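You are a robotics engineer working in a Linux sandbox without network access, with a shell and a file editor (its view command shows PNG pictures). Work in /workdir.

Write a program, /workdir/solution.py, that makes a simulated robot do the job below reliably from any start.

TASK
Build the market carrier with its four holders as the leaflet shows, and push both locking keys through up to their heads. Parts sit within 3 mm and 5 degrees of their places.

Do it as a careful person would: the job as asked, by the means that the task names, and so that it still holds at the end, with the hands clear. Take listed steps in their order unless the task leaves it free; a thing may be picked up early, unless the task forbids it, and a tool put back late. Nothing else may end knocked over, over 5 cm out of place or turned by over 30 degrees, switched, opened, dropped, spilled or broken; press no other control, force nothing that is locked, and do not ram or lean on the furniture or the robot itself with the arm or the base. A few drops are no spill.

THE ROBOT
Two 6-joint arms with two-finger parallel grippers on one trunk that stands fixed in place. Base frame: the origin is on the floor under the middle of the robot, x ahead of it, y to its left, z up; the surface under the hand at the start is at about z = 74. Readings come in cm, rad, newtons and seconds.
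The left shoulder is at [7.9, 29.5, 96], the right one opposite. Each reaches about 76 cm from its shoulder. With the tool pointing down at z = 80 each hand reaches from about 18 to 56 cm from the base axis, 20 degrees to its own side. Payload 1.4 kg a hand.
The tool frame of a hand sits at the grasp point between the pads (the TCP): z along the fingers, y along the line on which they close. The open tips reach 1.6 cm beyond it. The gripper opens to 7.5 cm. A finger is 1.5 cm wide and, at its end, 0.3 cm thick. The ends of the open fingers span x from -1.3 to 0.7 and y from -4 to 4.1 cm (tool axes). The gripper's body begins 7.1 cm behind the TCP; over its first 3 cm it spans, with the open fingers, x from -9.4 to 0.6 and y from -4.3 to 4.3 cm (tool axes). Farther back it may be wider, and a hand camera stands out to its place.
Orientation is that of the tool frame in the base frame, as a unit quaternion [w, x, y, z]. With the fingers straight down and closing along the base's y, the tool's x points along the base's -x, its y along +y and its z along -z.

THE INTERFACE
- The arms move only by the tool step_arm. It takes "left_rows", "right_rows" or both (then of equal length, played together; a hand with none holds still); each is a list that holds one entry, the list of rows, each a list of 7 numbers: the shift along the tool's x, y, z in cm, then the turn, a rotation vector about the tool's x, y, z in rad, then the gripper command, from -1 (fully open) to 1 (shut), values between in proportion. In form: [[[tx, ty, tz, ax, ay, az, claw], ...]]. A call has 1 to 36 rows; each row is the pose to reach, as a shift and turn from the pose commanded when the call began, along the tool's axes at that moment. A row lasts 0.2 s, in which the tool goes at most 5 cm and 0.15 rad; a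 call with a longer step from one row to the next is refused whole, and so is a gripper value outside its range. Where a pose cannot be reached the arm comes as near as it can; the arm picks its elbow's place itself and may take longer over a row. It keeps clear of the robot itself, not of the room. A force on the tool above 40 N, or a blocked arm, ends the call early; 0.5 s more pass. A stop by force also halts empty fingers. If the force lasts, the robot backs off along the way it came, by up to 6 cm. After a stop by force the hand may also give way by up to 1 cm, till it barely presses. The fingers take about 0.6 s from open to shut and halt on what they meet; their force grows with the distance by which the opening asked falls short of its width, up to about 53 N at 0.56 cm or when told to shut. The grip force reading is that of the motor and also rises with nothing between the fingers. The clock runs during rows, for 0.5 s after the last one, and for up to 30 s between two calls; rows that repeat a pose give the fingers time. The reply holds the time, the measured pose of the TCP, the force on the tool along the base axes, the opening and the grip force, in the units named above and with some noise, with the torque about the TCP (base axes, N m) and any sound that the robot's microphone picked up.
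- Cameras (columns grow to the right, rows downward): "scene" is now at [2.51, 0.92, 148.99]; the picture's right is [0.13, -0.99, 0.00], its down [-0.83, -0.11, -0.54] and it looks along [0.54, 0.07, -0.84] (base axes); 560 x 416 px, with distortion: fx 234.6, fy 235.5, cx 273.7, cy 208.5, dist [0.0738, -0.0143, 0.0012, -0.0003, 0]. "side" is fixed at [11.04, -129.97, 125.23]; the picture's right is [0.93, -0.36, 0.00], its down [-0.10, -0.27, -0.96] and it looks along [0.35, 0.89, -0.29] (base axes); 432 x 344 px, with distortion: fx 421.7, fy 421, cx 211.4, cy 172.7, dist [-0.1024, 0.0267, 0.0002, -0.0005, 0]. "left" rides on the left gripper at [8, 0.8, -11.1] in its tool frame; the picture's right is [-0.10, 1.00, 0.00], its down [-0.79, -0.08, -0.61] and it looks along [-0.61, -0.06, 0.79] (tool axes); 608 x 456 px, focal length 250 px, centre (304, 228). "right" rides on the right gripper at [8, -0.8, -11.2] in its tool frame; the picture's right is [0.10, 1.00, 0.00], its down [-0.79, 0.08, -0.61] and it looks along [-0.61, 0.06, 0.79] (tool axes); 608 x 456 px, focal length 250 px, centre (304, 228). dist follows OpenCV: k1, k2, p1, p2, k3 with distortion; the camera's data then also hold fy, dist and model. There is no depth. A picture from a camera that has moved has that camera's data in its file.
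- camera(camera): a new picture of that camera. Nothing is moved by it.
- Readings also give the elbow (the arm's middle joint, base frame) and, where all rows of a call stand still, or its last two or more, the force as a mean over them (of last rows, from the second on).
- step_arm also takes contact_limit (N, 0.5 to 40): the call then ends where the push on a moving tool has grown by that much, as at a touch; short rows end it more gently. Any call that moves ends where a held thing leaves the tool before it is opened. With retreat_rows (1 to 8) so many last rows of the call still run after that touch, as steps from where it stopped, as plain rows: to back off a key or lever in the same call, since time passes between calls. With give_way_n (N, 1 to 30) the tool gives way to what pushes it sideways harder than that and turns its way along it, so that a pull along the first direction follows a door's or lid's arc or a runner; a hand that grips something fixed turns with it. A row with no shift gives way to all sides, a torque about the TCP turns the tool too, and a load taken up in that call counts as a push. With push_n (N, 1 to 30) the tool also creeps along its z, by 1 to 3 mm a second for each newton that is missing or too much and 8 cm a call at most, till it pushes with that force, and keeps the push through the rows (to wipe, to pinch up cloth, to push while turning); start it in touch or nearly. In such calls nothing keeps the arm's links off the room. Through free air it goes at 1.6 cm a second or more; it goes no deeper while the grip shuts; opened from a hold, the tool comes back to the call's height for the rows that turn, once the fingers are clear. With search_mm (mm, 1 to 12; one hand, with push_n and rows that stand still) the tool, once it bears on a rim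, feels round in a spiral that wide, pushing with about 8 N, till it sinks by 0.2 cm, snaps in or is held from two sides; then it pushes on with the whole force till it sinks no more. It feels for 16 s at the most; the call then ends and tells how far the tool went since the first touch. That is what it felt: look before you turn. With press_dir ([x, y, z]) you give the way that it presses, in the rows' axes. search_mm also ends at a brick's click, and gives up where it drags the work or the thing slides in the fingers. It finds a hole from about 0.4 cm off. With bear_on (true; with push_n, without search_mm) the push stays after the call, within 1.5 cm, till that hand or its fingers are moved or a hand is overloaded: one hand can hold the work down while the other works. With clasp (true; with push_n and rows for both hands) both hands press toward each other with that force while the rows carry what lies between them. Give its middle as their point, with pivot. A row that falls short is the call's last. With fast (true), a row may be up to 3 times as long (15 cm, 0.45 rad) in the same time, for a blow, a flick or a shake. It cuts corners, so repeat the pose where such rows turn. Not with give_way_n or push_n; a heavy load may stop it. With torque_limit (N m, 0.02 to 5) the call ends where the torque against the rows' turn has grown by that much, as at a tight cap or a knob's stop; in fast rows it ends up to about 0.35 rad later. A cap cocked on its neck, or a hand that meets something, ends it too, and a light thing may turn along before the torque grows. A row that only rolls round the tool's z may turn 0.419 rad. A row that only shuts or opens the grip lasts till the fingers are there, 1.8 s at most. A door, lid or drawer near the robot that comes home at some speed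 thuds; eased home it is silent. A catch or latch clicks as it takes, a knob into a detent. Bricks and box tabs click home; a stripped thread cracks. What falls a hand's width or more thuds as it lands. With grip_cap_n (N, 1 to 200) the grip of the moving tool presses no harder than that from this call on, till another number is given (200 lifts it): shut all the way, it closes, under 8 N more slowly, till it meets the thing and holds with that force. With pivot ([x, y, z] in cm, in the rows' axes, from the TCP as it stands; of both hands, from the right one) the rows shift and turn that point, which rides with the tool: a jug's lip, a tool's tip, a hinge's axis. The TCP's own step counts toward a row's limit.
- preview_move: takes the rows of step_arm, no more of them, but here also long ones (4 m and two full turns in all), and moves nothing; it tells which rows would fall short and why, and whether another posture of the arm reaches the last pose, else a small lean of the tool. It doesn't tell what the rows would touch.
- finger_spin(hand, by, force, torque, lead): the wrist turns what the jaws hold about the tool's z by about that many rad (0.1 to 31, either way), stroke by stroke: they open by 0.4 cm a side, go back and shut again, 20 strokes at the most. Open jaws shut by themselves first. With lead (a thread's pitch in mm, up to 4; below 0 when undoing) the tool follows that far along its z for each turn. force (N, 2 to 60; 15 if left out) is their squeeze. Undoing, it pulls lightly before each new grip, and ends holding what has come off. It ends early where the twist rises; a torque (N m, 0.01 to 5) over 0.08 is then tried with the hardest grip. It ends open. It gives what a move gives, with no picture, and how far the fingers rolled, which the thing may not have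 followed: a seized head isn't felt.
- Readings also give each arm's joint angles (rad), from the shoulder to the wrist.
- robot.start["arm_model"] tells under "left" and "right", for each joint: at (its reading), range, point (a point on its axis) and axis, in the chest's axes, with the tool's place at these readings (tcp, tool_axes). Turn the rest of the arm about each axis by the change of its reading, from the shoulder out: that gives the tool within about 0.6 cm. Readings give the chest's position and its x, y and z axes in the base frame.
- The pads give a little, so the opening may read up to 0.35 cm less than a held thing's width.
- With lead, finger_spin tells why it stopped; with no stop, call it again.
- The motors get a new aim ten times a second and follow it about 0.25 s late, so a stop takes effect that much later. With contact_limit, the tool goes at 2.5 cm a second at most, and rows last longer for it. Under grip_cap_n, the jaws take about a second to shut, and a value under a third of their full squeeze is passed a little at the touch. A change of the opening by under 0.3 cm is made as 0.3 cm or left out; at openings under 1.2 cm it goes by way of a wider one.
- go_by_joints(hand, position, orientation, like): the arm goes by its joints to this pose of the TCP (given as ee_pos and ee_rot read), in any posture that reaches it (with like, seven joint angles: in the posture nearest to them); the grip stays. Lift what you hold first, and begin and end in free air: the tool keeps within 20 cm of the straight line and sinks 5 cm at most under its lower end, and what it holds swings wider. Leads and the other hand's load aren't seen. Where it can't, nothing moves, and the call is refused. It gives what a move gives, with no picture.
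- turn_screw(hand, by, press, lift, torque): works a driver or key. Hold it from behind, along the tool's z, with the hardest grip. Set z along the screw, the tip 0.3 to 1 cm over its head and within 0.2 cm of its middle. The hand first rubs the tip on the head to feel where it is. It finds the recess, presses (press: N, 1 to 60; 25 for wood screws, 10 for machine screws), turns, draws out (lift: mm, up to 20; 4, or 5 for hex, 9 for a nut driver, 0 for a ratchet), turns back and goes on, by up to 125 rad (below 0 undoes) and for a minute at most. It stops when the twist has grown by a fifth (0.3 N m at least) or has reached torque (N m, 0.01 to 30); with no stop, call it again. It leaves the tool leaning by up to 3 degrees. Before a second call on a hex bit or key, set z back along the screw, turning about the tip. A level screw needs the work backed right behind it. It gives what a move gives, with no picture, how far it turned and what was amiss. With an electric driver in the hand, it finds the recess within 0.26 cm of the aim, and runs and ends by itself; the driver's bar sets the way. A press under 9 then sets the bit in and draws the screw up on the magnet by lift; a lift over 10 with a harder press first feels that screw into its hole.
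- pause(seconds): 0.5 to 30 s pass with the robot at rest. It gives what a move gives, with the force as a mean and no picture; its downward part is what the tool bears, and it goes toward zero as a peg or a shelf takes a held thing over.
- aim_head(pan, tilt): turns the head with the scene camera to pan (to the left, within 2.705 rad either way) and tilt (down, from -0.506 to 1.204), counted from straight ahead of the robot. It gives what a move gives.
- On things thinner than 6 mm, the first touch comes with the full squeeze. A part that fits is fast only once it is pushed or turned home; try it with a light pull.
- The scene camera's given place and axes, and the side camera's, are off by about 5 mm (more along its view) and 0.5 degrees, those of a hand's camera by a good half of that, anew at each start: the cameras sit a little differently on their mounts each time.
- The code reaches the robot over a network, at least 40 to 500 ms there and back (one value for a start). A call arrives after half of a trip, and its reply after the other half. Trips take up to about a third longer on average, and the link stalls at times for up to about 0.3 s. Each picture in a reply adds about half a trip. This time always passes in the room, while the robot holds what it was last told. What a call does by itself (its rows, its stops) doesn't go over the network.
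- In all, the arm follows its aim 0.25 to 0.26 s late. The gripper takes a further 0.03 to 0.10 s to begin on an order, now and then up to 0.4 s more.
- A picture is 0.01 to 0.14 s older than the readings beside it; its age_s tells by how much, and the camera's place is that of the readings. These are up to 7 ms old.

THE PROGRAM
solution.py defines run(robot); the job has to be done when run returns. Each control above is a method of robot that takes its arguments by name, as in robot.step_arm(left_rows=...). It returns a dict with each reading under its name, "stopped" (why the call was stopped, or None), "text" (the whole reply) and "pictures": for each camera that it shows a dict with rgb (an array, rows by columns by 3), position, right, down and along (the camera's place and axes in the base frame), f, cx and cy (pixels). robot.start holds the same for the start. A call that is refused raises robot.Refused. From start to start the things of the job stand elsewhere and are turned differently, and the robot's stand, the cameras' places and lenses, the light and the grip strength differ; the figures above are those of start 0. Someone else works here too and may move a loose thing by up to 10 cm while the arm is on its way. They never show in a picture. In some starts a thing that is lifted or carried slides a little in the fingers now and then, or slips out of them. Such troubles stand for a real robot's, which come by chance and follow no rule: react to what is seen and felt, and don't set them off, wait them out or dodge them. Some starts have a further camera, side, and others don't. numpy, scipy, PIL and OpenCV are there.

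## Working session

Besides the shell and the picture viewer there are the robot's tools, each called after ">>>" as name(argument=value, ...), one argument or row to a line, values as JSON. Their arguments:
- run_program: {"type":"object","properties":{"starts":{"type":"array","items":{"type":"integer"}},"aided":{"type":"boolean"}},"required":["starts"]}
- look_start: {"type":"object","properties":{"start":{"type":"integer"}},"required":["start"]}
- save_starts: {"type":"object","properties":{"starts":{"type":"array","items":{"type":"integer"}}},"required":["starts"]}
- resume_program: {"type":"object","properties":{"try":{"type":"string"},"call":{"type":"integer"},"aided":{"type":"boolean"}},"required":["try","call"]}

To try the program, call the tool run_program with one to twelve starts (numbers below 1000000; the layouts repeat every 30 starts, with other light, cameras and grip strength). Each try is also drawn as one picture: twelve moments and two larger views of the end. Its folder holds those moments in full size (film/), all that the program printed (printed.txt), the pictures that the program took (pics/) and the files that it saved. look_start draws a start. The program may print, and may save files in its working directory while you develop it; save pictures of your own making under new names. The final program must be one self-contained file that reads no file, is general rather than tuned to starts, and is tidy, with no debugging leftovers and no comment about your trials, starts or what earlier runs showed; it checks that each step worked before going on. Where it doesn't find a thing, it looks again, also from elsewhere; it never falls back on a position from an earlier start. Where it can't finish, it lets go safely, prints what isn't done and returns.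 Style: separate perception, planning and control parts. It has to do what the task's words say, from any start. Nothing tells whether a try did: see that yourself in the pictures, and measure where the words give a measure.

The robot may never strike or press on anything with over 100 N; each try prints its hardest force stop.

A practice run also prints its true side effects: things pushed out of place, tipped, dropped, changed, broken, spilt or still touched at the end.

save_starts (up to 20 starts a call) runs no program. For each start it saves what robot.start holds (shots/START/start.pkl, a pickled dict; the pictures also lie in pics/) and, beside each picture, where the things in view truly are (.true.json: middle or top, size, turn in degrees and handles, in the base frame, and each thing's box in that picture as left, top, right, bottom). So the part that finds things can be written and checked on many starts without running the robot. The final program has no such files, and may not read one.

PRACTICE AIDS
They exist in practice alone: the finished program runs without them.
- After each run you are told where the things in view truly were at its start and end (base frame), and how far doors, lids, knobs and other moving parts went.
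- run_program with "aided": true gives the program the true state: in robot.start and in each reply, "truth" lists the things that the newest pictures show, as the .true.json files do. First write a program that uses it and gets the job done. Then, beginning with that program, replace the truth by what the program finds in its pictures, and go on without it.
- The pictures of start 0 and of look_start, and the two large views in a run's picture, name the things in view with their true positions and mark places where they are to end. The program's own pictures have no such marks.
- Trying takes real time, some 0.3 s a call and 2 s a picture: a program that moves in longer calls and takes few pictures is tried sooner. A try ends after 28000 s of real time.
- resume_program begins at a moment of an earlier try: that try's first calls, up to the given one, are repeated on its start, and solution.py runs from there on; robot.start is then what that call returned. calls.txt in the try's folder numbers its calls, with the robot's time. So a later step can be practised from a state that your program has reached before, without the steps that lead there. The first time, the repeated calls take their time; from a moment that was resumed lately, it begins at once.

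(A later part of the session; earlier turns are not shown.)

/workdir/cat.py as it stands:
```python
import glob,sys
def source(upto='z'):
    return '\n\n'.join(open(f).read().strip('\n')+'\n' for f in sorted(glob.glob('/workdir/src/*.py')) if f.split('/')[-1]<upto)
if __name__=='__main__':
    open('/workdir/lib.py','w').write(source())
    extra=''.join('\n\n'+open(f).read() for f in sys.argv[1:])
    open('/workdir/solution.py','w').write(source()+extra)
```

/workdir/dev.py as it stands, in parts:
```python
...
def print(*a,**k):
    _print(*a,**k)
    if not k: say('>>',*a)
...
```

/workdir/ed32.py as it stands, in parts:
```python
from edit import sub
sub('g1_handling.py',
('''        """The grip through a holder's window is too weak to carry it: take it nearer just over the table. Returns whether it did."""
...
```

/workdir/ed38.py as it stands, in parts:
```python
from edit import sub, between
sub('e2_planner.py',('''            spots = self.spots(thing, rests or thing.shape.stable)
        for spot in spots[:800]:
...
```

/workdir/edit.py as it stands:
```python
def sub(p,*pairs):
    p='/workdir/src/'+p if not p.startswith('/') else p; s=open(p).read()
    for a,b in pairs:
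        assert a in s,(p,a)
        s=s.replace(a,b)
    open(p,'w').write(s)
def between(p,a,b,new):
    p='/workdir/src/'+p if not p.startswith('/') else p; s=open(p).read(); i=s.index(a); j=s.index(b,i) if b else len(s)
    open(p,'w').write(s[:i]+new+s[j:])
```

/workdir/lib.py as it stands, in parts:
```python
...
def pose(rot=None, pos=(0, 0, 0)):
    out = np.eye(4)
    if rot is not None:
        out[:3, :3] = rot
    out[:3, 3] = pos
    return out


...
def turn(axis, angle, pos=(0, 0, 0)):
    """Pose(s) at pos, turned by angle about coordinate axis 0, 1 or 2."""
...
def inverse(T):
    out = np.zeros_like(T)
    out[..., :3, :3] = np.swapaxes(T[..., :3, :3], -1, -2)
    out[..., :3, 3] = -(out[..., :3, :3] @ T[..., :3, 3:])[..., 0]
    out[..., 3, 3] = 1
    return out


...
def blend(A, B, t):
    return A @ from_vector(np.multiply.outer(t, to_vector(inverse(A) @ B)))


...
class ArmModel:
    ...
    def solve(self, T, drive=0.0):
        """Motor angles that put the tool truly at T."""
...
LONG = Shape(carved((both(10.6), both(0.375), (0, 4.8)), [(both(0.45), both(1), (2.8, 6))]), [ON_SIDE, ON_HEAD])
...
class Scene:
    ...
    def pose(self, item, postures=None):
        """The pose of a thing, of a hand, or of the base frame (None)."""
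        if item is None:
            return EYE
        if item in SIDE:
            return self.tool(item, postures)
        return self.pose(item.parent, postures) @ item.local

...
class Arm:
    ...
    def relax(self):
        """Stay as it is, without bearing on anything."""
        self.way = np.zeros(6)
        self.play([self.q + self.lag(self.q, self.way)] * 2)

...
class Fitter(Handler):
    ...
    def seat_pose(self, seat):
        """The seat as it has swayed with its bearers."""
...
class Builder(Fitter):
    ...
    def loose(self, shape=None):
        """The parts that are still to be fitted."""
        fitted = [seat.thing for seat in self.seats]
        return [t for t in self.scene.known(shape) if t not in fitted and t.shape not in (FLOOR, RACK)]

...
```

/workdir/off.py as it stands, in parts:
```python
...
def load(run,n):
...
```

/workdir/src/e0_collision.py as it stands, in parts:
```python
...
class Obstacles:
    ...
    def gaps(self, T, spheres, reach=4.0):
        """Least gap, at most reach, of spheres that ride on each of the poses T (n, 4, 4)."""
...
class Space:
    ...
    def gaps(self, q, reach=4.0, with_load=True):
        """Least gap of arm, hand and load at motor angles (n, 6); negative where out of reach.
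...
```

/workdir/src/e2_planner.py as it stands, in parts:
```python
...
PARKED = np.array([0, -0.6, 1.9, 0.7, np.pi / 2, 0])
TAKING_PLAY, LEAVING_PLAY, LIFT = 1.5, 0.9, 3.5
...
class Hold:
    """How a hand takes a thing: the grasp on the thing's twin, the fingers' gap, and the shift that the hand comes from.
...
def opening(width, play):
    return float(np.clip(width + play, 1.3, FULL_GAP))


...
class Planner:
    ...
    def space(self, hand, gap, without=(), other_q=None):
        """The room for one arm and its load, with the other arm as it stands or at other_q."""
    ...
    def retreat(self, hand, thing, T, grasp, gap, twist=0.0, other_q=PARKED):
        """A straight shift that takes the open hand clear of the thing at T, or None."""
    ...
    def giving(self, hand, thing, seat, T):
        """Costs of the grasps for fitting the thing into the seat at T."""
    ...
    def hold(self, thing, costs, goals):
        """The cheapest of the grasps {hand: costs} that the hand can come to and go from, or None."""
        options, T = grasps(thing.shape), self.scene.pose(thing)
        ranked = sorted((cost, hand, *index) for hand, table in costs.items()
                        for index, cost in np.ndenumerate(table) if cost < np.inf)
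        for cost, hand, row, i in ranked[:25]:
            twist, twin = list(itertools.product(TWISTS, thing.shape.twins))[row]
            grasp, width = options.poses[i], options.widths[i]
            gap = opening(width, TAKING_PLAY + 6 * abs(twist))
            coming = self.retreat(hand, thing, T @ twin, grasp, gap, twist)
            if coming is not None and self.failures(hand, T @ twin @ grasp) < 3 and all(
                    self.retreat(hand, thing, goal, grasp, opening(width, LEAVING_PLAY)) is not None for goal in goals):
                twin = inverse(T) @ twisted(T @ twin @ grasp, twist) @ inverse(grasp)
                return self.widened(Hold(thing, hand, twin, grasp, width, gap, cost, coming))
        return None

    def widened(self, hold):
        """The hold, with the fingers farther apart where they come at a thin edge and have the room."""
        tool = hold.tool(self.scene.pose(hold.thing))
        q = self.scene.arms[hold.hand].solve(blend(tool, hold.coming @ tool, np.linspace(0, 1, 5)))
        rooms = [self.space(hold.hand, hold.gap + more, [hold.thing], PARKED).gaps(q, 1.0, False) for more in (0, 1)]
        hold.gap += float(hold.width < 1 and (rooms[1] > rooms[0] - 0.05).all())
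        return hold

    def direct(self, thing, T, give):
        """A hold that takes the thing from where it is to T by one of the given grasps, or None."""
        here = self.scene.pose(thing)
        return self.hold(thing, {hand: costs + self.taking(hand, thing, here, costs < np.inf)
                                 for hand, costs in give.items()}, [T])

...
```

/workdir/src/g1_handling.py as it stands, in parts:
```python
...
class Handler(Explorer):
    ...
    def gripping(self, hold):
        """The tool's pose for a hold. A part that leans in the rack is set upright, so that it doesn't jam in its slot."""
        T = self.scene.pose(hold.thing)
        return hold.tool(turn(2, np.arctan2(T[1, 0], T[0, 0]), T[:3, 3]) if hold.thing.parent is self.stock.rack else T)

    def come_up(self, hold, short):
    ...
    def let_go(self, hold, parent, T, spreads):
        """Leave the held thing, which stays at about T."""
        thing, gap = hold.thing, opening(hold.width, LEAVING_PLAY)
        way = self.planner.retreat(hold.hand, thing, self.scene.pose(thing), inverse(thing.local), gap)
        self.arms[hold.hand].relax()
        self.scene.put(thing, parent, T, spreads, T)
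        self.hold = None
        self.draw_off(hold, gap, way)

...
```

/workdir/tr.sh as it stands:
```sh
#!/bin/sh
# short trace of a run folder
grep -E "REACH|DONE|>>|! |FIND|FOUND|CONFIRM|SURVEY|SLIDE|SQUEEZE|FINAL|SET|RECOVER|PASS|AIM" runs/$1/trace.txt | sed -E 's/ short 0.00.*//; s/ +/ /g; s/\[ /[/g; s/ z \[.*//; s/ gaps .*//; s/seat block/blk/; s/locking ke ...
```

```bash
cd /workdir && cat > ed40.py <<'E'
from edit import sub
sub('e2_planner.py',
('''                return self.widened(Hold(thing, hand, twin, grasp, width, gap, cost, coming))
''','''                gap += self.spare(hand, thing, T @ twin @ grasp, coming, gap) * (width < 1)
                return Hold(thing, hand, twin, grasp, width, gap, cost, coming)
'''),
('''    def widened(self, hold):
        """The hold, with the fingers farther apart where they come at a thin edge and have the room."""
        tool = hold.tool(self.scene.pose(hold.thing))
        q = self.scene.arms[hold.hand].solve(blend(tool, hold.coming @ tool, np.linspace(0, 1, 5)))
        rooms = [self.space(hold.hand, hold.gap + more, [hold.thing], PARKED).gaps(q, 1.0, False) for more in (0, 1)]
        hold.gap += float(hold.width < 1 and (rooms[1] > rooms[0] - 0.05).all())
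        return hold
''','''    def spare(self, hand, thing, tool, way, gap):
        """How much farther apart the fingers can be, with no loss of room, as they go this way from round a thing."""
        q = self.scene.arms[hand].solve(blend(tool, way @ tool, np.linspace(0, 1, 5)))
        rooms = {more: self.space(hand, gap + more, [thing], PARKED).gaps(q, 0.7, False) for more in (0, 0.5, 1)}
        return max(more for more, room in rooms.items() if not (room < rooms[0] - 0.05).any())
'''))
sub('g1_handling.py',
('''        """The tool's pose for a hold. A part that leans in the rack is set upright, so that it doesn't jam in its slot."""
        T = self.scene.pose(hold.thing)
        return hold.tool(turn(2, np.arctan2(T[1, 0], T[0, 0]), T[:3, 3]) if hold.thing.parent is self.stock.rack else T)
''','''        """The tool's pose for a hold. A part that leans in a slot is set upright, so that it doesn't jam there."""
        thing, T = hold.thing, self.scene.pose(hold.thing)
        in_slot = thing.parent is self.stock.rack or (thing.parent is self.floor and thing.shape is LONG)
        return hold.tool(turn(2, np.arctan2(T[1, 0], T[0, 0]), T[:3, 3]) if in_slot else T)
'''),
('''        thing, gap = hold.thing, opening(hold.width, LEAVING_PLAY)
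        way = self.planner.retreat(hold.hand, thing, self.scene.pose(thing), inverse(thing.local), gap)
        self.arms[hold.hand].relax()
''','''        thing, arm, gap = hold.thing, self.arms[hold.hand], opening(hold.width, LEAVING_PLAY)
        way = self.planner.retreat(hold.hand, thing, self.scene.pose(thing), inverse(thing.local), gap)
        if way is not None and hold.width < 1:
            gap += self.planner.spare(hold.hand, thing, arm.tool(), way, gap)
        arm.relax()
'''))
E
python3 ed40.py && sed -n '/^class Space/,/^def between/p' src/e0_collision.py; sed -n '/^class Obstacles/,/^def grown/p' src/e0_collision.py; grep -n "widened" -r src dev.py mc.py
```

```text
class Space:
    """The room that one arm has to move in, with its fingers' gap and what it carries."""

    PALM_MARGIN, LIMB_MARGIN, ROBOT_MARGIN = 0.4, 0.8, 0.5

    def __init__(self, model, boxes, robot_boxes, gap, load=None):
        self.model = model
        self.things = Obstacles(boxes)
        self.robot, self.trunk = Obstacles(robot_boxes), Obstacles(TRUNK)
        hand = hand_spheres(gap)
        self.fingers = hand[:2 * len(FINGER)]
        self.fingers[self.fingers[:, 2] < -4, 3] += self.PALM_MARGIN / 2
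        self.load = load

    def hand_gaps(self, tools, reach=4.0):
        """Gaps of the hand alone at tool poses (n, 4, 4)."""
        return np.minimum(self.things.gaps(tools, self.fingers, reach),
                          self.things.gaps(tools, grown(PALM, self.PALM_MARGIN), reach))

    def body_gaps(self, links, reach=4.0):
        """Gaps of the arm's limbs to the things, and of the whole arm to the robot."""
        gaps = [self.things.gaps(T, grown(s, self.LIMB_MARGIN), reach) for T, s in zip(links, LIMB_SPHERES)]
        outer = LIMB_SPHERES[1:] + [np.vstack([PALM, self.fingers[::4]])]
        gaps += [self.robot.gaps(T, grown(s, self.ROBOT_MARGIN), reach) for T, s in zip(links[1:], outer)]
        own_arm = Obstacles(LIMB_BOXES[0])
        gaps.append(own_arm.gaps(inverse(links[0]) @ links[3], grown(outer[-1], 0.5), reach))
        return np.min(gaps, 0)

    def gaps(self, q, reach=4.0, with_load=True):
        """Least gap of arm, hand and load at motor angles (n, 6); negative where out of reach.

        The robot keeps the hand off its trunk by where the motors have it, so that counts too.
        """
        q = np.atleast_2d(q)
        out = np.full(len(q), -1.0)
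        valid = limit_margin(q) > 0
        if valid.any():
            links = self.model.links(q[valid])
            gaps = [self.hand_gaps(links[3], reach), self.body_gaps(links, reach),
                    self.trunk.gaps(link_poses(self.model.side, q[valid])[3], grown(np.vstack([PALM, self.fingers]), 0.6), reach)]
            if with_load and self.load is not None:
                gaps += [self.things.gaps(links[3], self.load, reach), self.robot.gaps(links[3], self.load, reach)]
                gaps += [Obstacles(b).gaps(inverse(T) @ links[3], self.load, reach)
                         for T, b in zip(links[:2], LIMB_BOXES)]
            out[valid] = np.min(gaps, 0)
        return out


def between(a, b, step):
class Obstacles:
    """Oriented boxes, and the gaps that moving spheres keep from them."""

    def __init__(self, boxes):
        self.to_box = inverse(np.array([T for T, _ in boxes])).astype(np.float32)
        self.half = np.array([half for _, half in boxes], np.float32)

    def gaps(self, T, spheres, reach=4.0):
        """Least gap, at most reach, of spheres that ride on each of the poses T (n, 4, 4)."""
        T, spheres = T.astype(np.float32), spheres.astype(np.float32)
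        middle = (spheres[:, :3].min(0) + spheres[:, :3].max(0)) / 2
        extent = (np.linalg.norm(spheres[:, :3] - middle, axis=1) + spheres[:, 3]).max()
        local = np.abs(apply(self.to_box, apply(T, middle)))
        box, at = np.nonzero(np.linalg.norm(np.maximum(local - self.half[:, None], 0), axis=2) < extent + reach)
        out = np.full(len(T), reach)
        for i in range(0, len(box), 2000):
            b, a = box[i:i + 2000], at[i:i + 2000]
            rel = self.to_box[b] @ T[a]
            over = np.abs(rel[:, :3, :3] @ spheres[:, :3].T + rel[:, :3, 3:]) - self.half[b][:, :, None]
            gap = np.sqrt((np.maximum(over, 0) ** 2).sum(1)) + np.minimum(over.max(1), 0) - spheres[:, 3]
            np.minimum.at(out, a, gap.min(1))
        return out


def grown(spheres, by):
```

```bash
cd /workdir && sed -i 's/gaps(q, 0.7, False) for more/gaps(q, 0.8, False) for more/' src/e2_planner.py && python3 lint.py && python3 cat.py dev.py && cat > q41.py <<'E'
from off import *
x=load('049_start142',333); p=x.planner
seat=x.seats[4]; T=x.seat_pose(seat); th=x.loose(LONG)
give=x.giving(th[0],seat,T)
for t in th:
    h=p.direct(t,T,give)
    if h:
        g=opening(h.width,LEAVING_PLAY); w=p.retreat(h.hand,t,T,h.grasp,g)
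        print(h.hand,h.cost,h.gap,g,p.spare(h.hand,t,T@h.grasp,w,g))
E
python3 q41.py
```

```text
undefined set() set() unused set() long lines 0
right 2.7752926938169473 3.25 1.65 0.5
right 2.7597251274764787 3.25 1.65 0.5
right 2.358509409312071 3.25 1.65 1
```

>>> run_program(
  starts=[148,149,150,151,152,153,154,155,156,157,158,159],
  aided=true,
)

```text
start 148: the program ran to its end; ended at 2095 s after 1034 calls; force stops 0; side effects: none; picture: runs/050_start148/film.png
truly, at the start (base frame, cm): carrier floor middle [45.3, 1.7, 74.9], turned -89.0 degrees; long divider middle [44.8, -19.3, 77.4], turned 0.0 degrees; long divider middle [44.8, -23.5, 77.4], turned 0.0 degrees; long divider middle [44.8, -27.7, 77.4], turned 0.0 degrees; cross divider middle [44.8, -31.9, 77.0], turned 0.0 degrees; carrier upright middle [47.6, -44.1, 85.3], turned -163.0 degrees; locking key middle [24.2, 1.0, 74.9], turned 79.0 degrees; carrier upright middle [50.3, -14.8, 85.3], turned 106.0 degrees; locking key middle [23.6, -20.8, 74.9], turned -117.0 degrees; handle bar middle [30.1, -0.6, 74.8], turned -92.0 degrees; stall card middle [30.0, -25.6, 77.9], turned -90.0 degrees; seat block middle [32.7, 20.7, 75.6], turned 60.0 degrees; market holder middle [43.0, 37.8, 81.9], turned -134.0 degrees; seat block middle [30.9, 36.3, 75.6], turned -85.0 degrees; market holder middle [41.7, 24.1, 81.9], turned 0.0 degrees; seat block middle [28.9, 48.4, 75.6], turned 140.0 degrees
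truly, at the end (base frame, cm): carrier floor middle [45.3, 1.7, 74.9], turned -89.0 degrees; long divider middle [54.7, 1.9, 77.4], turned -89.0 degrees; long divider middle [45.3, 1.7, 77.4], turned 91.0 degrees; long divider middle [35.9, 1.6, 77.4], turned 91.0 degrees; cross divider middle [45.2, 1.8, 77.8], turned 1.0 degrees; carrier upright middle [45.4, -10.1, 85.8], turned -89.0 degrees; locking key middle [45.1, 13.2, 96.2], turned 91.0 degrees; carrier upright middle [45.1, 13.5, 85.8], turned 91.0 degrees; locking key middle [45.4, -9.8, 96.1], turned -89.0 degrees; handle bar middle [45.2, 1.6, 94.4], turned 91.0 degrees; stall card middle [45.2, 1.7, 96.7], turned -90.0 degrees; seat block middle [40.4, -3.9, 76.4], turned 91.0 degrees; market holder middle [50.2, -3.8, 83.7], turned -179.0 degrees; seat block middle [50.2, 7.3, 76.4], turned 91.0 degrees; market holder middle [40.1, 7.2, 83.7], turned 179.0 degrees; seat block middle [40.2, 7.2, 76.4], turned -89.0 degrees
Mishap: the left arm was stopped
Mishap: the long divider's seat is out of reach
Mishap: no clear path for the left arm
Mishap: the left arm was stopped
Mishap: a thing was not where it had been
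calls 1034 t 2094.8

start 149: the program ran to its end; ended at 1670 s after 932 calls; force stops 0; side effects: none; picture: runs/050_start149/film.png
truly, at the start (base frame, cm): carrier floor middle [56.0, -3.5, 74.9], turned -90.0 degrees; long divider middle [52.6, -22.2, 77.4], turned 4.0 degrees; long divider middle [52.9, -26.4, 77.4], turned 4.0 degrees; long divider middle [53.2, -30.6, 77.4], turned 4.0 degrees; cross divider middle [53.5, -34.8, 77.0], turned 4.0 degrees; carrier upright middle [70.1, -45.1, 85.3], turned -107.0 degrees; locking key middle [43.2, 21.0, 74.9], turned -98.0 degrees; carrier upright middle [42.4, -48.0, 85.3], turned -47.0 degrees; locking key middle [34.1, -14.6, 74.9], turned 78.0 degrees; handle bar middle [40.6, -3.5, 74.8], turned -90.0 degrees; stall card middle [38.3, -29.5, 77.9], turned -86.0 degrees; seat block middle [33.9, 3.9, 75.6], turned 23.0 degrees; market holder middle [40.7, 41.5, 81.9], turned -112.0 degrees; market holder middle [53.2, 19.0, 81.9], turned -2.0 degrees; seat block middle [51.4, 34.8, 75.6], turned -113.0 degrees; market holder middle [63.1, 19.1, 81.9], turned 0.0 degrees
truly, at the end (base frame, cm): carrier floor middle [46.3, -1.4, 74.9], turned -93.0 degrees; long divider middle [55.7, -1.8, 77.4], turned 87.0 degrees; long divider middle [36.9, -1.0, 77.4], turned 87.0 degrees; long divider middle [46.3, -1.4, 77.4], turned 87.0 degrees; cross divider middle [46.3, -1.4, 77.8], turned -3.0 degrees; carrier upright middle [46.8, 10.4, 85.8], turned -93.0 degrees; locking key middle [45.7, -12.8, 96.2], turned -93.0 degrees; carrier upright middle [45.7, -13.1, 85.8], turned 87.0 degrees; locking key middle [46.8, 10.1, 96.2], turned 87.0 degrees; handle bar middle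 [46.3, -1.3, 94.4], turned -93.0 degrees; stall card middle [46.3, -1.3, 96.7], turned -92.0 degrees; seat block middle [51.5, 4.0, 76.4], turned 87.0 degrees; market holder middle [41.0, -6.6, 83.7], turned 177.0 degrees; seat block middle [41.5, 4.4, 76.4], turned 87.0 degrees; market holder middle [50.9, -7.3, 83.7], turned -4.0 degrees; seat block middle [41.1, -6.7, 76.4], turned 87.0 degrees
calls 932 t 1669.9

start 150: the program ran to its end; ended at 2128 s after 1212 calls; force stops 0; side effects: none; picture: runs/050_start150/film.png
truly, at the start (base frame, cm): carrier floor middle [58.6, -2.7, 74.9], turned -90.0 degrees; long divider middle [55.4, -25.8, 77.4], turned -7.0 degrees; long divider middle [54.8, -30.0, 77.4], turned -7.0 degrees; long divider middle [54.3, -34.2, 77.4], turned -7.0 degrees; cross divider middle [53.7, -38.3, 77.0], turned -7.0 degrees; carrier upright middle [70.7, -43.1, 85.3], turned -15.0 degrees; locking key middle [35.8, -15.2, 74.9], turned 160.0 degrees; carrier upright middle [51.1, -50.9, 85.3], turned 61.0 degrees; locking key middle [35.5, 3.9, 74.9], turned 4.0 degrees; handle bar middle [41.7, -4.7, 74.8], turned -90.0 degrees; stall card middle [39.8, -30.2, 77.9], turned -97.0 degrees; seat block middle [38.0, 35.9, 75.6], turned -81.0 degrees; market holder middle [50.1, 31.7, 81.9], turned 19.0 degrees; seat block middle [45.4, 46.3, 75.6], turned 162.0 degrees; market holder middle [49.3, 18.3, 81.9], turned 3.0 degrees; seat block middle [37.1, 22.7, 75.6], turned 172.0 degrees
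truly, at the end (base frame, cm): carrier floor middle [46.4, 0.0, 74.9], turned -94.0 degrees; long divider middle [55.8, -0.7, 77.4], turned 86.0 degrees; long divider middle [37.1, 0.7, 77.4], turned -94.0 degrees; long divider middle [46.4, 0.0, 77.4], turned 86.0 degrees; cross divider middle [46.4, 0.0, 77.8], turned -4.0 degrees; carrier upright middle [45.6, -11.7, 85.8], turned 86.0 degrees; locking key middle [45.6, -11.4, 96.2], turned -94.0 degrees; carrier upright middle [47.3, 11.8, 85.8], turned 86.0 degrees; locking key middle [47.3, 11.5, 96.1], turned 86.0 degrees; handle bar middle [46.4, 0.1, 94.4], turned -94.0 degrees; stall card middle [46.4, 0.1, 96.7], turned -94.0 degrees; seat block middle [41.0, -5.2, 76.4], turned 86.0 degrees; market holder middle [51.7, 5.2, 83.7], turned -4.0 degrees; seat block middle [41.8, 5.9, 76.4], turned -94.0 degrees; market holder middle [50.9, -5.9, 83.7], turned -5.0 degrees; seat block middle [51.8, 5.2, 76.4], turned 86.0 degrees
Mishap: a thing was not where it had been
Mishap: the right arm was stopped
calls 1212 t 2128.0

start 151: the program ran to its end; ended at 1559 s after 999 calls; force stops 0; side effects: none; picture: runs/050_start151/film.png
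truly, at the start (base frame, cm): carrier floor middle [51.7, 4.8, 74.9], turned -90.0 degrees; long divider middle [43.1, -15.4, 77.4], turned 0.0 degrees; long divider middle [43.1, -19.6, 77.4], turned 0.0 degrees; long divider middle [43.1, -23.8, 77.4], turned 0.0 degrees; cross divider middle [43.1, -28.0, 77.0], turned 0.0 degrees; carrier upright middle [61.2, -38.5, 85.3], turned -14.0 degrees; locking key middle [28.4, 15.2, 74.9], turned 33.0 degrees; carrier upright middle [53.8, -41.2, 85.3], turned 158.0 degrees; locking key middle [28.7, -1.5, 74.9], turned 10.0 degrees; handle bar middle [35.0, 7.1, 74.8], turned -88.0 degrees; stall card middle [28.3, -21.7, 77.9], turned -90.0 degrees; market holder middle [47.9, 41.3, 81.9], turned -2.0 degrees; seat block middle [38.4, 44.3, 75.6], turned 19.0 degrees; market holder middle [44.5, 26.4, 81.9], turned -18.0 degrees; seat block middle [36.4, 52.9, 75.6], turned 40.0 degrees; market holder middle [57.5, 27.6, 81.9], turned -1.0 degrees
truly, at the end (base frame, cm): carrier floor middle [46.1, 3.3, 74.9], turned -90.0 degrees; long divider middle [55.6, 3.3, 77.4], turned -90.0 degrees; long divider middle [46.2, 3.3, 77.4], turned 90.0 degrees; long divider middle [36.8, 3.3, 77.4], turned 90.0 degrees; cross divider middle [46.2, 3.3, 77.8], turned 0.0 degrees; carrier upright middle [46.1, -8.4, 85.8], turned 90.0 degrees; locking key middle [46.1, -8.1, 96.1], turned -90.0 degrees; carrier upright middle [46.2, 15.2, 85.8], turned 90.0 degrees; locking key middle [46.1, 14.8, 96.2], turned 90.0 degrees; handle bar middle [46.2, 3.4, 94.4], turned -90.0 degrees; stall card middle [46.2, 3.4, 96.7], turned -90.0 degrees; market holder middle [41.2, -2.3, 83.7], turned 1.0 degrees; seat block middle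 [41.1, 9.0, 76.4], turned -90.0 degrees; market holder middle [51.0, -2.1, 83.7], turned -1.0 degrees; seat block middle [41.1, -2.3, 76.4], turned 90.0 degrees; market holder middle [51.0, 9.0, 83.7], turned 0.0 degrees
calls 999 t 1559.1

start 152: the program ran to its end; ended at 1623 s after 942 calls; force stops 0; side effects: none; picture: runs/050_start152/film.png
truly, at the start (base frame, cm): carrier floor middle [41.5, 7.9, 74.9], turned -93.0 degrees; long divider middle [37.8, -13.1, 77.4], turned 0.0 degrees; long divider middle [37.8, -17.3, 77.4], turned 0.0 degrees; long divider middle [37.8, -21.5, 77.4], turned 0.0 degrees; cross divider middle [37.8, -25.7, 77.0], turned 0.0 degrees; carrier upright middle [54.5, -29.1, 85.3], turned 101.0 degrees; locking key middle [19.0, 14.1, 74.9], turned -51.0 degrees; carrier upright middle [50.9, -40.3, 85.3], turned -132.0 degrees; locking key middle [19.3, 22.3, 74.9], turned 97.0 degrees; handle bar middle [25.6, 6.5, 74.8], turned -90.0 degrees; stall card middle [23.0, -19.4, 77.9], turned -90.0 degrees; seat block middle [69.3, 42.9, 75.6], turned -99.0 degrees; market holder middle [37.4, 44.7, 81.9], turned 11.0 degrees; seat block middle [26.5, 27.8, 75.6], turned -94.0 degrees; market holder middle [36.7, 29.1, 81.9], turned 0.0 degrees; seat block middle [25.5, 47.7, 75.6], turned 55.0 degrees
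truly, at the end (base frame, cm): carrier floor middle [41.5, 7.8, 74.9], turned -93.0 degrees; long divider middle [50.9, 7.4, 77.4], turned 87.0 degrees; long divider middle [41.5, 7.9, 77.4], turned 87.0 degrees; long divider middle [32.1, 8.3, 77.4], turned 87.0 degrees; cross divider middle [41.5, 7.9, 77.8], turned -3.0 degrees; carrier upright middle [42.1, 19.6, 85.8], turned 87.0 degrees; locking key middle [42.1, 19.3, 96.2], turned 87.0 degrees; carrier upright middle [40.9, -3.9, 85.8], turned -93.0 degrees; locking key middle [40.9, -3.6, 96.2], turned -92.0 degrees; handle bar middle [41.5, 7.9, 94.4], turned 87.0 degrees; stall card middle [41.5, 8.0, 96.7], turned -93.0 degrees; market holder middle [46.1, 2.1, 83.7], turned -4.0 degrees; seat block middle [46.8, 13.2, 76.4], turned -93.0 degrees; market holder middle [36.7, 13.8, 83.7], turned -3.0 degrees; seat block middle [46.2, 2.0, 76.4], turned 87.0 degrees; market holder middle [36.1, 2.6, 83.7], turned -2.0 degrees
Mishap: the fingers missed the locking key
calls 942 t 1623.2

start 153: the program ran to its end; ended at 1945 s after 1089 calls; force stops 0; side effects: none; picture: runs/050_start153/film.png
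truly, at the start (base frame, cm): carrier floor middle [52.5, 0.6, 74.9], turned -91.0 degrees; long divider middle [50.2, -19.9, 77.4], turned -1.0 degrees; long divider middle [50.2, -24.1, 77.4], turned -1.0 degrees; long divider middle [50.1, -28.3, 77.4], turned -1.0 degrees; cross divider middle [50.0, -32.5, 77.0], turned -1.0 degrees; carrier upright middle [46.6, -45.9, 85.3], turned 55.0 degrees; locking key middle [28.0, 17.2, 74.9], turned -160.0 degrees; carrier upright middle [44.8, -16.5, 85.3], turned 89.0 degrees; locking key middle [29.4, -19.0, 74.9], turned -40.0 degrees; handle bar middle [37.4, 2.6, 74.8], turned -88.0 degrees; stall card middle [35.3, -25.9, 77.9], turned -91.0 degrees; seat block middle [32.4, 36.4, 75.6], turned 168.0 degrees; market holder middle [45.8, 40.5, 81.9], turned -5.0 degrees; seat block middle [30.3, 44.7, 75.6], turned 114.0 degrees; market holder middle [47.5, 26.2, 81.9], turned -5.0 degrees; seat block middle [50.5, 51.3, 75.6], turned 154.0 degrees
truly, at the end (base frame, cm): carrier floor middle [46.7, 0.6, 74.9], turned -91.0 degrees; long divider middle [37.2, 0.7, 77.4], turned 89.0 degrees; long divider middle [56.0, 0.5, 77.4], turned 89.0 degrees; long divider middle [46.6, 0.6, 77.4], turned 89.0 degrees; cross divider middle [46.6, 0.6, 77.8], turned -1.0 degrees; carrier upright middle [46.8, 12.4, 85.8], turned 89.0 degrees; locking key middle [46.8, 12.1, 96.1], turned 89.0 degrees; carrier upright middle [46.5, -11.2, 85.8], turned 89.0 degrees; locking key middle [46.5, -10.9, 96.2], turned -91.0 degrees; handle bar middle [46.6, 0.6, 94.4], turned -91.0 degrees; stall card middle [46.6, 0.7, 96.7], turned -90.0 degrees; seat block middle [51.6, -5.1, 76.4], turned 89.0 degrees; market holder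 middle [51.6, 6.1, 83.7], turned -1.0 degrees; seat block middle [41.6, -4.9, 76.4], turned -91.0 degrees; market holder middle [51.5, -5.0, 83.7], turned -1.0 degrees; seat block middle [41.7, 6.2, 76.4], turned -91.0 degrees
Mishap: a seat block has left its seat
Mishap: a thing was not where it had been
calls 1089 t 1944.5

start 154: the program ran to its end; ended at 1648 s after 987 calls; force stops 0; side effects: none; picture: runs/050_start154/film.png
truly, at the start (base frame, cm): carrier floor middle [57.3, 2.4, 74.9], turned -84.0 degrees; long divider middle [54.4, -19.4, 77.4], turned -4.0 degrees; long divider middle [54.1, -23.6, 77.4], turned -4.0 degrees; long divider middle [53.8, -27.8, 77.4], turned -4.0 degrees; cross divider middle [53.5, -32.0, 77.0], turned -4.0 degrees; carrier upright middle [53.5, -44.0, 85.3], turned 98.0 degrees; locking key middle [32.8, -7.4, 74.9], turned 27.0 degrees; carrier upright middle [69.2, -17.8, 85.3], turned 177.0 degrees; locking key middle [33.9, 19.4, 74.9], turned 155.0 degrees; handle bar middle [39.7, 1.0, 74.8], turned -87.0 degrees; stall card middle [39.1, -24.6, 77.9], turned -94.0 degrees; seat block middle [35.4, 28.6, 75.6], turned -7.0 degrees; market holder middle [48.0, 38.3, 81.9], turned -7.0 degrees; seat block middle [37.6, 37.1, 75.6], turned -115.0 degrees; market holder middle [45.4, 24.8, 81.9], turned -17.0 degrees; seat block middle [62.8, 48.7, 75.6], turned -30.0 degrees
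truly, at the end (base frame, cm): carrier floor middle [48.6, 0.5, 74.9], turned -87.0 degrees; long divider middle [48.6, 0.4, 77.4], turned 93.0 degrees; long divider middle [39.3, -0.1, 77.4], turned 93.0 degrees; long divider middle [58.0, 1.0, 77.4], turned -87.0 degrees; cross divider middle [48.6, 0.4, 77.8], turned 3.0 degrees; carrier upright middle [47.9, 12.3, 85.8], turned 93.0 degrees; locking key middle [47.9, 12.0, 96.2], turned 93.0 degrees; carrier upright middle [49.3, -11.3, 85.8], turned -87.0 degrees; locking key middle [49.3, -11.0, 96.1], turned -87.0 degrees; handle bar middle [48.6, 0.5, 94.4], turned -87.0 degrees; stall card middle [48.5, 0.6, 96.7], turned -86.0 degrees; seat block middle [43.9, -5.4, 76.4], turned -87.0 degrees; market holder middle [54.1, -4.7, 83.7], turned 3.0 degrees; seat block middle [54.0, -4.8, 76.4], turned -87.0 degrees; market holder middle [53.1, 6.5, 83.7], turned 4.0 degrees; seat block middle [43.3, 5.8, 76.4], turned -87.0 degrees
calls 987 t 1648.4

start 155: the program ran to its end; ended at 1838 s after 1112 calls; force stops 0; side effects: none; picture: runs/050_start155/film.png
truly, at the start (base frame, cm): carrier floor middle [45.9, 1.5, 74.9], turned -85.0 degrees; long divider middle [43.4, -17.9, 77.4], turned -4.0 degrees; long divider middle [43.2, -22.1, 77.4], turned -4.0 degrees; long divider middle [42.9, -26.3, 77.4], turned -4.0 degrees; cross divider middle [42.7, -30.5, 77.0], turned -4.0 degrees; carrier upright middle [45.5, -43.6, 85.3], turned -104.0 degrees; locking key middle [25.6, 9.5, 74.9], turned -90.0 degrees; carrier upright middle [39.1, -43.4, 85.3], turned -24.0 degrees; locking key middle [24.2, -0.5, 74.9], turned -128.0 degrees; handle bar middle [30.6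, 1.5, 74.8], turned -90.0 degrees; stall card middle [28.2, -23.3, 77.9], turned -94.0 degrees; seat block middle [24.3, 36.2, 75.6], turned 156.0 degrees; market holder middle [36.1, 36.2, 81.9], turned 21.0 degrees; seat block middle [49.5, 37.7, 75.6], turned -92.0 degrees; market holder middle [39.5, 23.2, 81.9], turned -6.0 degrees; seat block middle [32.9, 48.0, 75.6], turned 29.0 degrees
truly, at the end (base frame, cm): carrier floor middle [45.9, 1.5, 74.9], turned -85.0 degrees; long divider middle [55.2, 2.4, 77.4], turned 95.0 degrees; long divider middle [45.9, 1.6, 77.4], turned 95.0 degrees; long divider middle [36.5, 0.8, 77.4], turned 95.0 degrees; cross divider middle [45.8, 1.6, 77.8], turned 5.0 degrees; carrier upright middle [44.8, 13.3, 85.8], turned -85.0 degrees; locking key middle [44.8, 13.0, 96.2], turned 95.0 degrees; carrier upright middle [46.9, -10.2, 85.8], turned -85.0 degrees; locking key middle [46.9, -9.9, 96.2], turned -85.0 degrees; handle bar middle [45.8, 1.5, 94.4], turned -85.0 degrees; stall card middle [45.8, 1.5, 96.7], turned -86.0 degrees; seat block middle [40.4, 6.6, 76.4], turned -85.0 degrees; market holder middle [50.2, 7.7, 83.7], turned 5.0 degrees; seat block middle [41.4, -4.5, 76.4], turned -85.0 degrees; market holder middle [41.4, -4.4, 83.7], turned 5.0 degrees; seat block middle [50.3, 7.6, 76.4], turned -85.0 degrees
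Mishap: the left arm was stopped
calls 1112 t 1837.9

start 156: the program ran to its end; ended at 1418 s after 873 calls; force stops 0; side effects: none; picture: runs/050_start156/film.png
truly, at the start (base frame, cm): carrier floor middle [46.0, 1.5, 74.9], turned -90.0 degrees; long divider middle [43.0, -17.9, 77.4], turned -1.0 degrees; long divider middle [42.9, -22.1, 77.4], turned -1.0 degrees; long divider middle [42.9, -26.3, 77.4], turned -1.0 degrees; cross divider middle [42.8, -30.5, 77.0], turned -1.0 degrees; carrier upright middle [41.5, -46.3, 85.3], turned 114.0 degrees; locking key middle [24.4, 29.2, 74.9], turned -176.0 degrees; carrier upright middle [61.1, -29.9, 85.3], turned 13.0 degrees; locking key middle [25.0, -8.2, 74.9], turned 4.0 degrees; handle bar middle [30.7, 13.1, 74.8], turned -89.0 degrees; stall card middle [28.1, -24.0, 77.9], turned -91.0 degrees; seat block middle [32.5, 42.1, 75.6], turned -176.0 degrees; market holder middle [42.0, 38.9, 81.9], turned -12.0 degrees; seat block middle [33.3, 32.5, 75.6], turned -90.0 degrees; market holder middle [40.3, 22.6, 81.9], turned -9.0 degrees; seat block middle [40.2, 49.6, 75.6], turned -146.0 degrees
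truly, at the end (base frame, cm): carrier floor middle [46.0, 1.5, 74.9], turned -90.0 degrees; long divider middle [55.4, 1.5, 77.4], turned 90.0 degrees; long divider middle [46.0, 1.4, 77.4], turned 90.0 degrees; long divider middle [36.6, 1.5, 77.4], turned 90.0 degrees; cross divider middle [46.1, 1.5, 77.8], turned 0.0 degrees; carrier upright middle [46.0, 13.3, 85.8], turned 90.0 degrees; locking key middle [46.0, -10.0, 96.1], turned -90.0 degrees; carrier upright middle [46.0, -10.3, 85.8], turned 90.0 degrees; locking key middle [46.0, 13.0, 96.2], turned 90.0 degrees; handle bar middle [46.0, 1.5, 94.4], turned -90.0 degrees; stall card middle [46.0, 1.4, 96.7], turned -90.0 degrees; seat block middle [51.0, 7.1, 76.4], turned 89.0 degrees; market holder middle [50.9, -4.2, 83.7], turned 0.0 degrees; seat block middle [41.0, 7.1, 76.4], turned 90.0 degrees; market holder middle [40.9, -4.0, 83.7], turned 0.0 degrees; seat block middle [41.0, -4.1, 76.4], turned 90.0 degrees
Mishap: a thing was not where it had been
calls 873 t 1417.9

start 157: the program ran to its end; ended at 2216 s after 1075 calls; force stops 0; side effects: none; picture: runs/050_start157/film.png
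truly, at the start (base frame, cm): carrier floor middle [56.0, 1.5, 74.9], turned -90.0 degrees; long divider middle [54.8, -19.3, 77.4], turned 0.0 degrees; long divider middle [54.8, -23.5, 77.4], turned 0.0 degrees; long divider middle [54.8, -27.7, 77.4], turned 0.0 degrees; cross divider middle [54.8, -31.9, 77.0], turned 0.0 degrees; carrier upright middle [55.8, -45.9, 74.7], turned 99.0 degrees; locking key middle [34.9, 9.7, 74.9], turned 167.0 degrees; carrier upright middle [73.8, -42.6, 74.7], turned 121.0 degrees; locking key middle [33.3, -6.3, 74.9], turned 145.0 degrees; handle bar middle [40.6, 1.5, 74.8], turned -90.0 degrees; stall card middle [39.9, -25.6, 77.9], turned -90.0 degrees; seat block middle [57.9, 47.0, 75.6], turned 139.0 degrees; market holder middle [46.2, 48.5, 81.9], turned 106.0 degrees; seat block middle [38.5, 32.2, 75.6], turned 144.0 degrees; market holder middle [52.1, 34.9, 81.9], turned 175.0 degrees; seat block middle [34.3, 42.5, 75.6], turned -152.0 degrees
truly, at the end (base frame, cm): carrier floor middle [46.8, -0.4, 74.9], turned -93.0 degrees; long divider middle [56.2, -0.9, 77.4], turned 87.0 degrees; long divider middle [37.4, 0.0, 77.4], turned 87.0 degrees; long divider middle [46.8, -0.4, 77.4], turned 87.0 degrees; cross divider middle [46.8, -0.4, 77.8], turned -3.0 degrees; carrier upright middle [46.2, -12.2, 85.8], turned 87.0 degrees; locking key middle [46.2, -11.9, 96.2], turned -93.0 degrees; carrier upright middle [47.3, 11.4, 85.8], turned 87.0 degrees; locking key middle [47.3, 11.1, 96.1], turned 87.0 degrees; handle bar middle [46.7, -0.3, 94.4], turned -93.0 degrees; stall card middle [46.7, -0.3, 96.7], turned -92.0 degrees; seat block middle [42.1, 5.4, 76.4], turned 88.0 degrees; market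 holder middle [51.3, -6.2, 83.7], turned 177.0 degrees; seat block middle [51.5, -6.2, 76.4], turned 87.0 degrees; market holder middle [51.9, 4.8, 83.7], turned 177.0 degrees; seat block middle [41.5, -5.8, 76.4], turned 87.0 degrees
Mishap: a thing was not where it had been
calls 1075 t 2215.8

start 158: the program ran to its end; ended at 1456 s after 916 calls; force stops 0; side effects: none; picture: runs/050_start158/film.png
truly, at the start (base frame, cm): carrier floor middle [52.9, 0.5, 74.9], turned -89.0 degrees; long divider middle [49.6, -18.2, 77.4], turned -1.0 degrees; long divider middle [49.5, -22.4, 77.4], turned -1.0 degrees; long divider middle [49.4, -26.6, 77.4], turned -1.0 degrees; cross divider middle [49.3, -30.9, 77.0], turned -1.0 degrees; carrier upright middle [63.7, -33.9, 85.3], turned 168.0 degrees; locking key middle [28.9, 22.8, 74.9], turned 112.0 degrees; carrier upright middle [37.8, -29.2, 78.6], turned 92.0 degrees; locking key middle [30.2, -7.1, 74.9], turned -122.0 degrees; handle bar middle [37.0, 1.2, 74.8], turned -84.0 degrees; stall card middle [34.6, -24.0, 77.9], turned -92.0 degrees; seat block middle [36.7, 23.0, 75.6], turned 77.0 degrees; market holder middle [50.1, 40.9, 81.9], turned 28.0 degrees; seat block middle [36.0, 48.7, 75.6], turned 8.0 degrees; market holder middle [46.1, 24.5, 81.9], turned 3.0 degrees; seat block middle [36.2, 36.1, 75.6], turned 20.0 degrees
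truly, at the end (base frame, cm): carrier floor middle [45.8, -0.3, 74.9], turned -92.0 degrees; long divider middle [55.2, -0.5, 77.4], turned 88.0 degrees; long divider middle [45.8, -0.4, 77.4], turned 88.0 degrees; long divider middle [36.4, 0.0, 77.4], turned 88.0 degrees; cross divider middle [45.8, -0.3, 77.8], turned -2.0 degrees; carrier upright middle [45.5, -12.1, 85.8], turned -92.0 degrees; locking key middle [46.1, 11.2, 96.1], turned 88.0 degrees; carrier upright middle [46.1, 11.5, 85.8], turned 88.0 degrees; locking key middle [45.5, -11.8, 96.2], turned -92.0 degrees; handle bar middle [45.7, -0.2, 94.4], turned -92.0 degrees; stall card middle [45.7, -0.2, 96.7], turned -91.0 degrees; seat block middle [41.0, 5.5, 76.4], turned 88.0 degrees; market holder middle [50.5, -5.9, 83.7], turned -2.0 degrees; seat block middle [51.0, 5.2, 76.4], turned -92.0 degrees; market holder middle [50.8, 5.1, 83.7], turned -2.0 degrees; seat block middle [40.6, -5.8, 76.4], turned -92.0 degrees
calls 916 t 1455.5

start 159: the program ran to its end; ended at 1520 s after 950 calls; force stops 0; side effects: none; picture: runs/050_start159/film.png
truly, at the start (base frame, cm): carrier floor middle [51.9, 8.0, 74.9], turned -87.0 degrees; long divider middle [51.4, -13.5, 77.4], turned -4.0 degrees; long divider middle [51.0, -17.7, 77.4], turned -4.0 degrees; long divider middle [50.7, -21.9, 77.4], turned -4.0 degrees; cross divider middle [50.4, -26.1, 77.0], turned -4.0 degrees; carrier upright middle [31.4, -30.4, 85.3], turned -16.0 degrees; locking key middle [30.4, 11.8, 74.9], turned 51.0 degrees; carrier upright middle [42.2, -38.6, 85.3], turned -131.0 degrees; locking key middle [28.6, 3.0, 74.9], turned 170.0 degrees; handle bar middle [36.3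, 6.4, 74.8], turned -92.0 degrees; stall card middle [36.1, -18.7, 77.9], turned -94.0 degrees; seat block middle [38.0, 30.5, 75.6], turned 9.0 degrees; market holder middle [46.3, 41.2, 81.9], turned 1.0 degrees; seat block middle [33.7, 44.6, 75.6], turned -8.0 degrees; market holder middle [47.1, 29.2, 81.9], turned 1.0 degrees; seat block middle [42.9, 52.9, 75.6], turned -136.0 degrees
truly, at the end (base frame, cm): carrier floor middle [45.7, 7.9, 74.9], turned -87.0 degrees; long divider middle [55.1, 8.4, 77.4], turned -87.0 degrees; long divider middle [45.8, 7.9, 77.4], turned 92.0 degrees; long divider middle [36.4, 7.4, 77.4], turned 93.0 degrees; cross divider middle [45.7, 7.9, 77.8], turned 3.0 degrees; carrier upright middle [45.2, 19.7, 85.8], turned 93.0 degrees; locking key middle [45.2, 19.4, 96.2], turned 92.0 degrees; carrier upright middle [46.2, -3.9, 85.8], turned -87.0 degrees; locking key middle [46.2, -3.6, 96.1], turned -87.0 degrees; handle bar middle [45.7, 7.9, 94.4], turned -87.0 degrees; stall card middle [45.7, 7.9, 96.7], turned -87.0 degrees; seat block middle [40.5, 13.3, 76.4], turned -88.0 degrees; market holder middle [50.8, 2.5, 83.7], turned 2.0 degrees; seat block middle [51.0, 2.5, 76.4], turned -88.0 degrees; market holder middle [50.3, 13.6, 83.7], turned 2.0 degrees; seat block middle [41.0, 2.1, 76.4], turned 93.0 degrees
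calls 950 t 1519.5
```

```bash
cd /workdir && cp -r src bak/src_050 && python3 lint.py && python3 cat.py && cp solution.py bak/solution_051.py && wc -l solution.py && grep -nE "open\(|pickle|truth|imwrite|print\(" solution.py; head -40 solution.py; ./tr.sh 050_start148 150 | sed -n '1,45p'
```

```text
undefined set() set() unused set() long lines 0
3509 solution.py
3429:                print("Mishap:", error)
3478:            print(f"Not in place: a {NAMES[seat.shape]}")
3508:        print(f"Not finished: {trouble}. Still to be fitted: {', '.join(left) if builder.seats else 'all parts'}.")
"""Builds the market carrier from its kit with two arms and their cameras.

Lengths are in cm and angles in rad. Poses are 4 x 4 matrices in the base frame.
The sections are: geometry, the arm's model, the parts' shapes, perception, planning,
control, and the job itself.
"""
import contextlib
import dataclasses
import functools
import itertools

import cv2
import numpy as np
from scipy.sparse.csgraph import connected_components
from scipy.spatial import ConvexHull, cKDTree
from scipy.spatial.transform import Rotation

# ======================================================================================
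# Geometry
# ======================================================================================

EYE = np.eye(4)
UP = np.array([0.0, 0.0, 1.0])


def pose(rot=None, pos=(0, 0, 0)):
    out = np.eye(4)
    if rot is not None:
        out[:3, :3] = rot
    out[:3, 3] = pos
    return out


def shift(x=0.0, y=0.0, z=0.0):
    return pose(pos=(x, y, z))


def turn(axis, angle, pos=(0, 0, 0)):
    """Pose(s) at pos, turned by angle about coordinate axis 0, 1 or 2."""
    angle = np.asarray(angle, float)

 AIM #5 right [35. -30. 116.]
SURVEY #41 missing [] off [] least seen [(6, 'block'), (6, 'g key')]
#41 blk [24.9 20. 77. ] left c2.30 w4.4 [0. 0. 2.4] ok1
#77 blk [28.2 48.4 77.2] left c1.78 w5.3 [0. 0. 2.4]
 ! 95 stopped in row 17 (left hand): the held thing left the tool; the commanded pose is now the measured one {'heard': 'thud', 'stopped in row 17 (le
>> Mishap: the left arm was stopped
RECOVER #95
FIND #97 blk [43.2 51. 75.2]
 AIM #100 left [46. 45. 100.]
 CONFIRM? blk [37. 43.4 76.2] up [0. -1. 0.]
 CONFIRMED True [37.4, 43.0, 76.2] -27.0 90 [74.0, 78.4]
 FOUND [36.3 42. 76.2] up0.0
#117 blk [30.6 36.4 76.9] left c2.12 w4.4 [0. 0. 2.1]
 AIM #139 right [39. 3. 81.] ok1
#154 blk [32.4 20.8 76.9] left c0.61 w4.4 [0. 0. 2.1] SET [24.8 21.8 74. ] up1
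#182 blk [24.9 21.3 77. ] right c1.62 w4.4 [0. 0. 2.4] ok1
#220 blk [36.3 43.7 76.6] left c2.78 w3.2 [0. 0. 1.6] SET [33.1 36.8 76.2] up0
#251 blk [30.9 38.6 77. ] left c2.09 w5.3 [0. 0. 2.4] ok1
#285 long [37.3 -19.2 79.2] right c7.48 w0.8 [-7. 0. 3.7]
>> Mishap: the long's seat is out of reach
RECOVER #306 SET [26.5 20.5 74. ] up1
#323 long [25.7 17.6 78.5] left c2.13 w0.8 [3. 0. 3.7]
>> Mishap: no clear path for the left arm
RECOVER #324
#325 long [26.1 18.9 78.5] left c2.29 w0.8 [1.6 0. 3.7] ok1
#361 long [46. -23.2 79.2] right c0.79 w0.8 [1.6 0. 3.7] ok1
#409 long [46. -27.4 79.3] right c0.69 w0.8 [1.6 0. 3.7] ok1
#445 cross [41.8 -31.7 78.5] right c1.03 w0.7 [2.6 0. 3. ] ok1
#479 holder [40.3 36. 87.6] left c0.60 w0.7 [0. 3.5 13.2] ok1
#515 holder [40.8 28.7 87.8] left c0.55 w0.7 [4.2 0. 13.2]
 ! 530 stopped in row 9 (left hand): the held thing left the tool; the commanded pose is now the measured one {'stopped in row 9 (left hand)': 'the he
>> Mishap: the left arm was stopped
RECOVER #530
FIND #532 holder [48.9 15.6 75.9]
 AIM #535 left [51. 17. 107.]
 CONFIRM? holder [31.2 21.4 77.6] up [0. 1. 0.06]
 CONFIRMED True [31.4, 21.2, 77.6] -1.0 86 [73.0, 82.1]
 FOUND [39.1 21.5 77.1] up0.1
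#552 holder [57.8 22.3 87.5] left c0.53 w0.7 [0. 3.5 13.2] ok1
#590 holder [59.2 35.2 87.6] left c0.48 w0.7 [0. 3.5 13.2]
 AIM #593 right [35. -30. 116.] ok1
#627 holder [30.3 18.9 81.4] left c3.70 w3.1 [-2.6 -3.2 8.4] SET [35.9 43.3 74. ] up1
 AIM #646 left [33. 39. 86.]
#657 holder [31.7 42.5 87.8] left c0.52 w0.7 [4.2 0. 13.2] ok1
```

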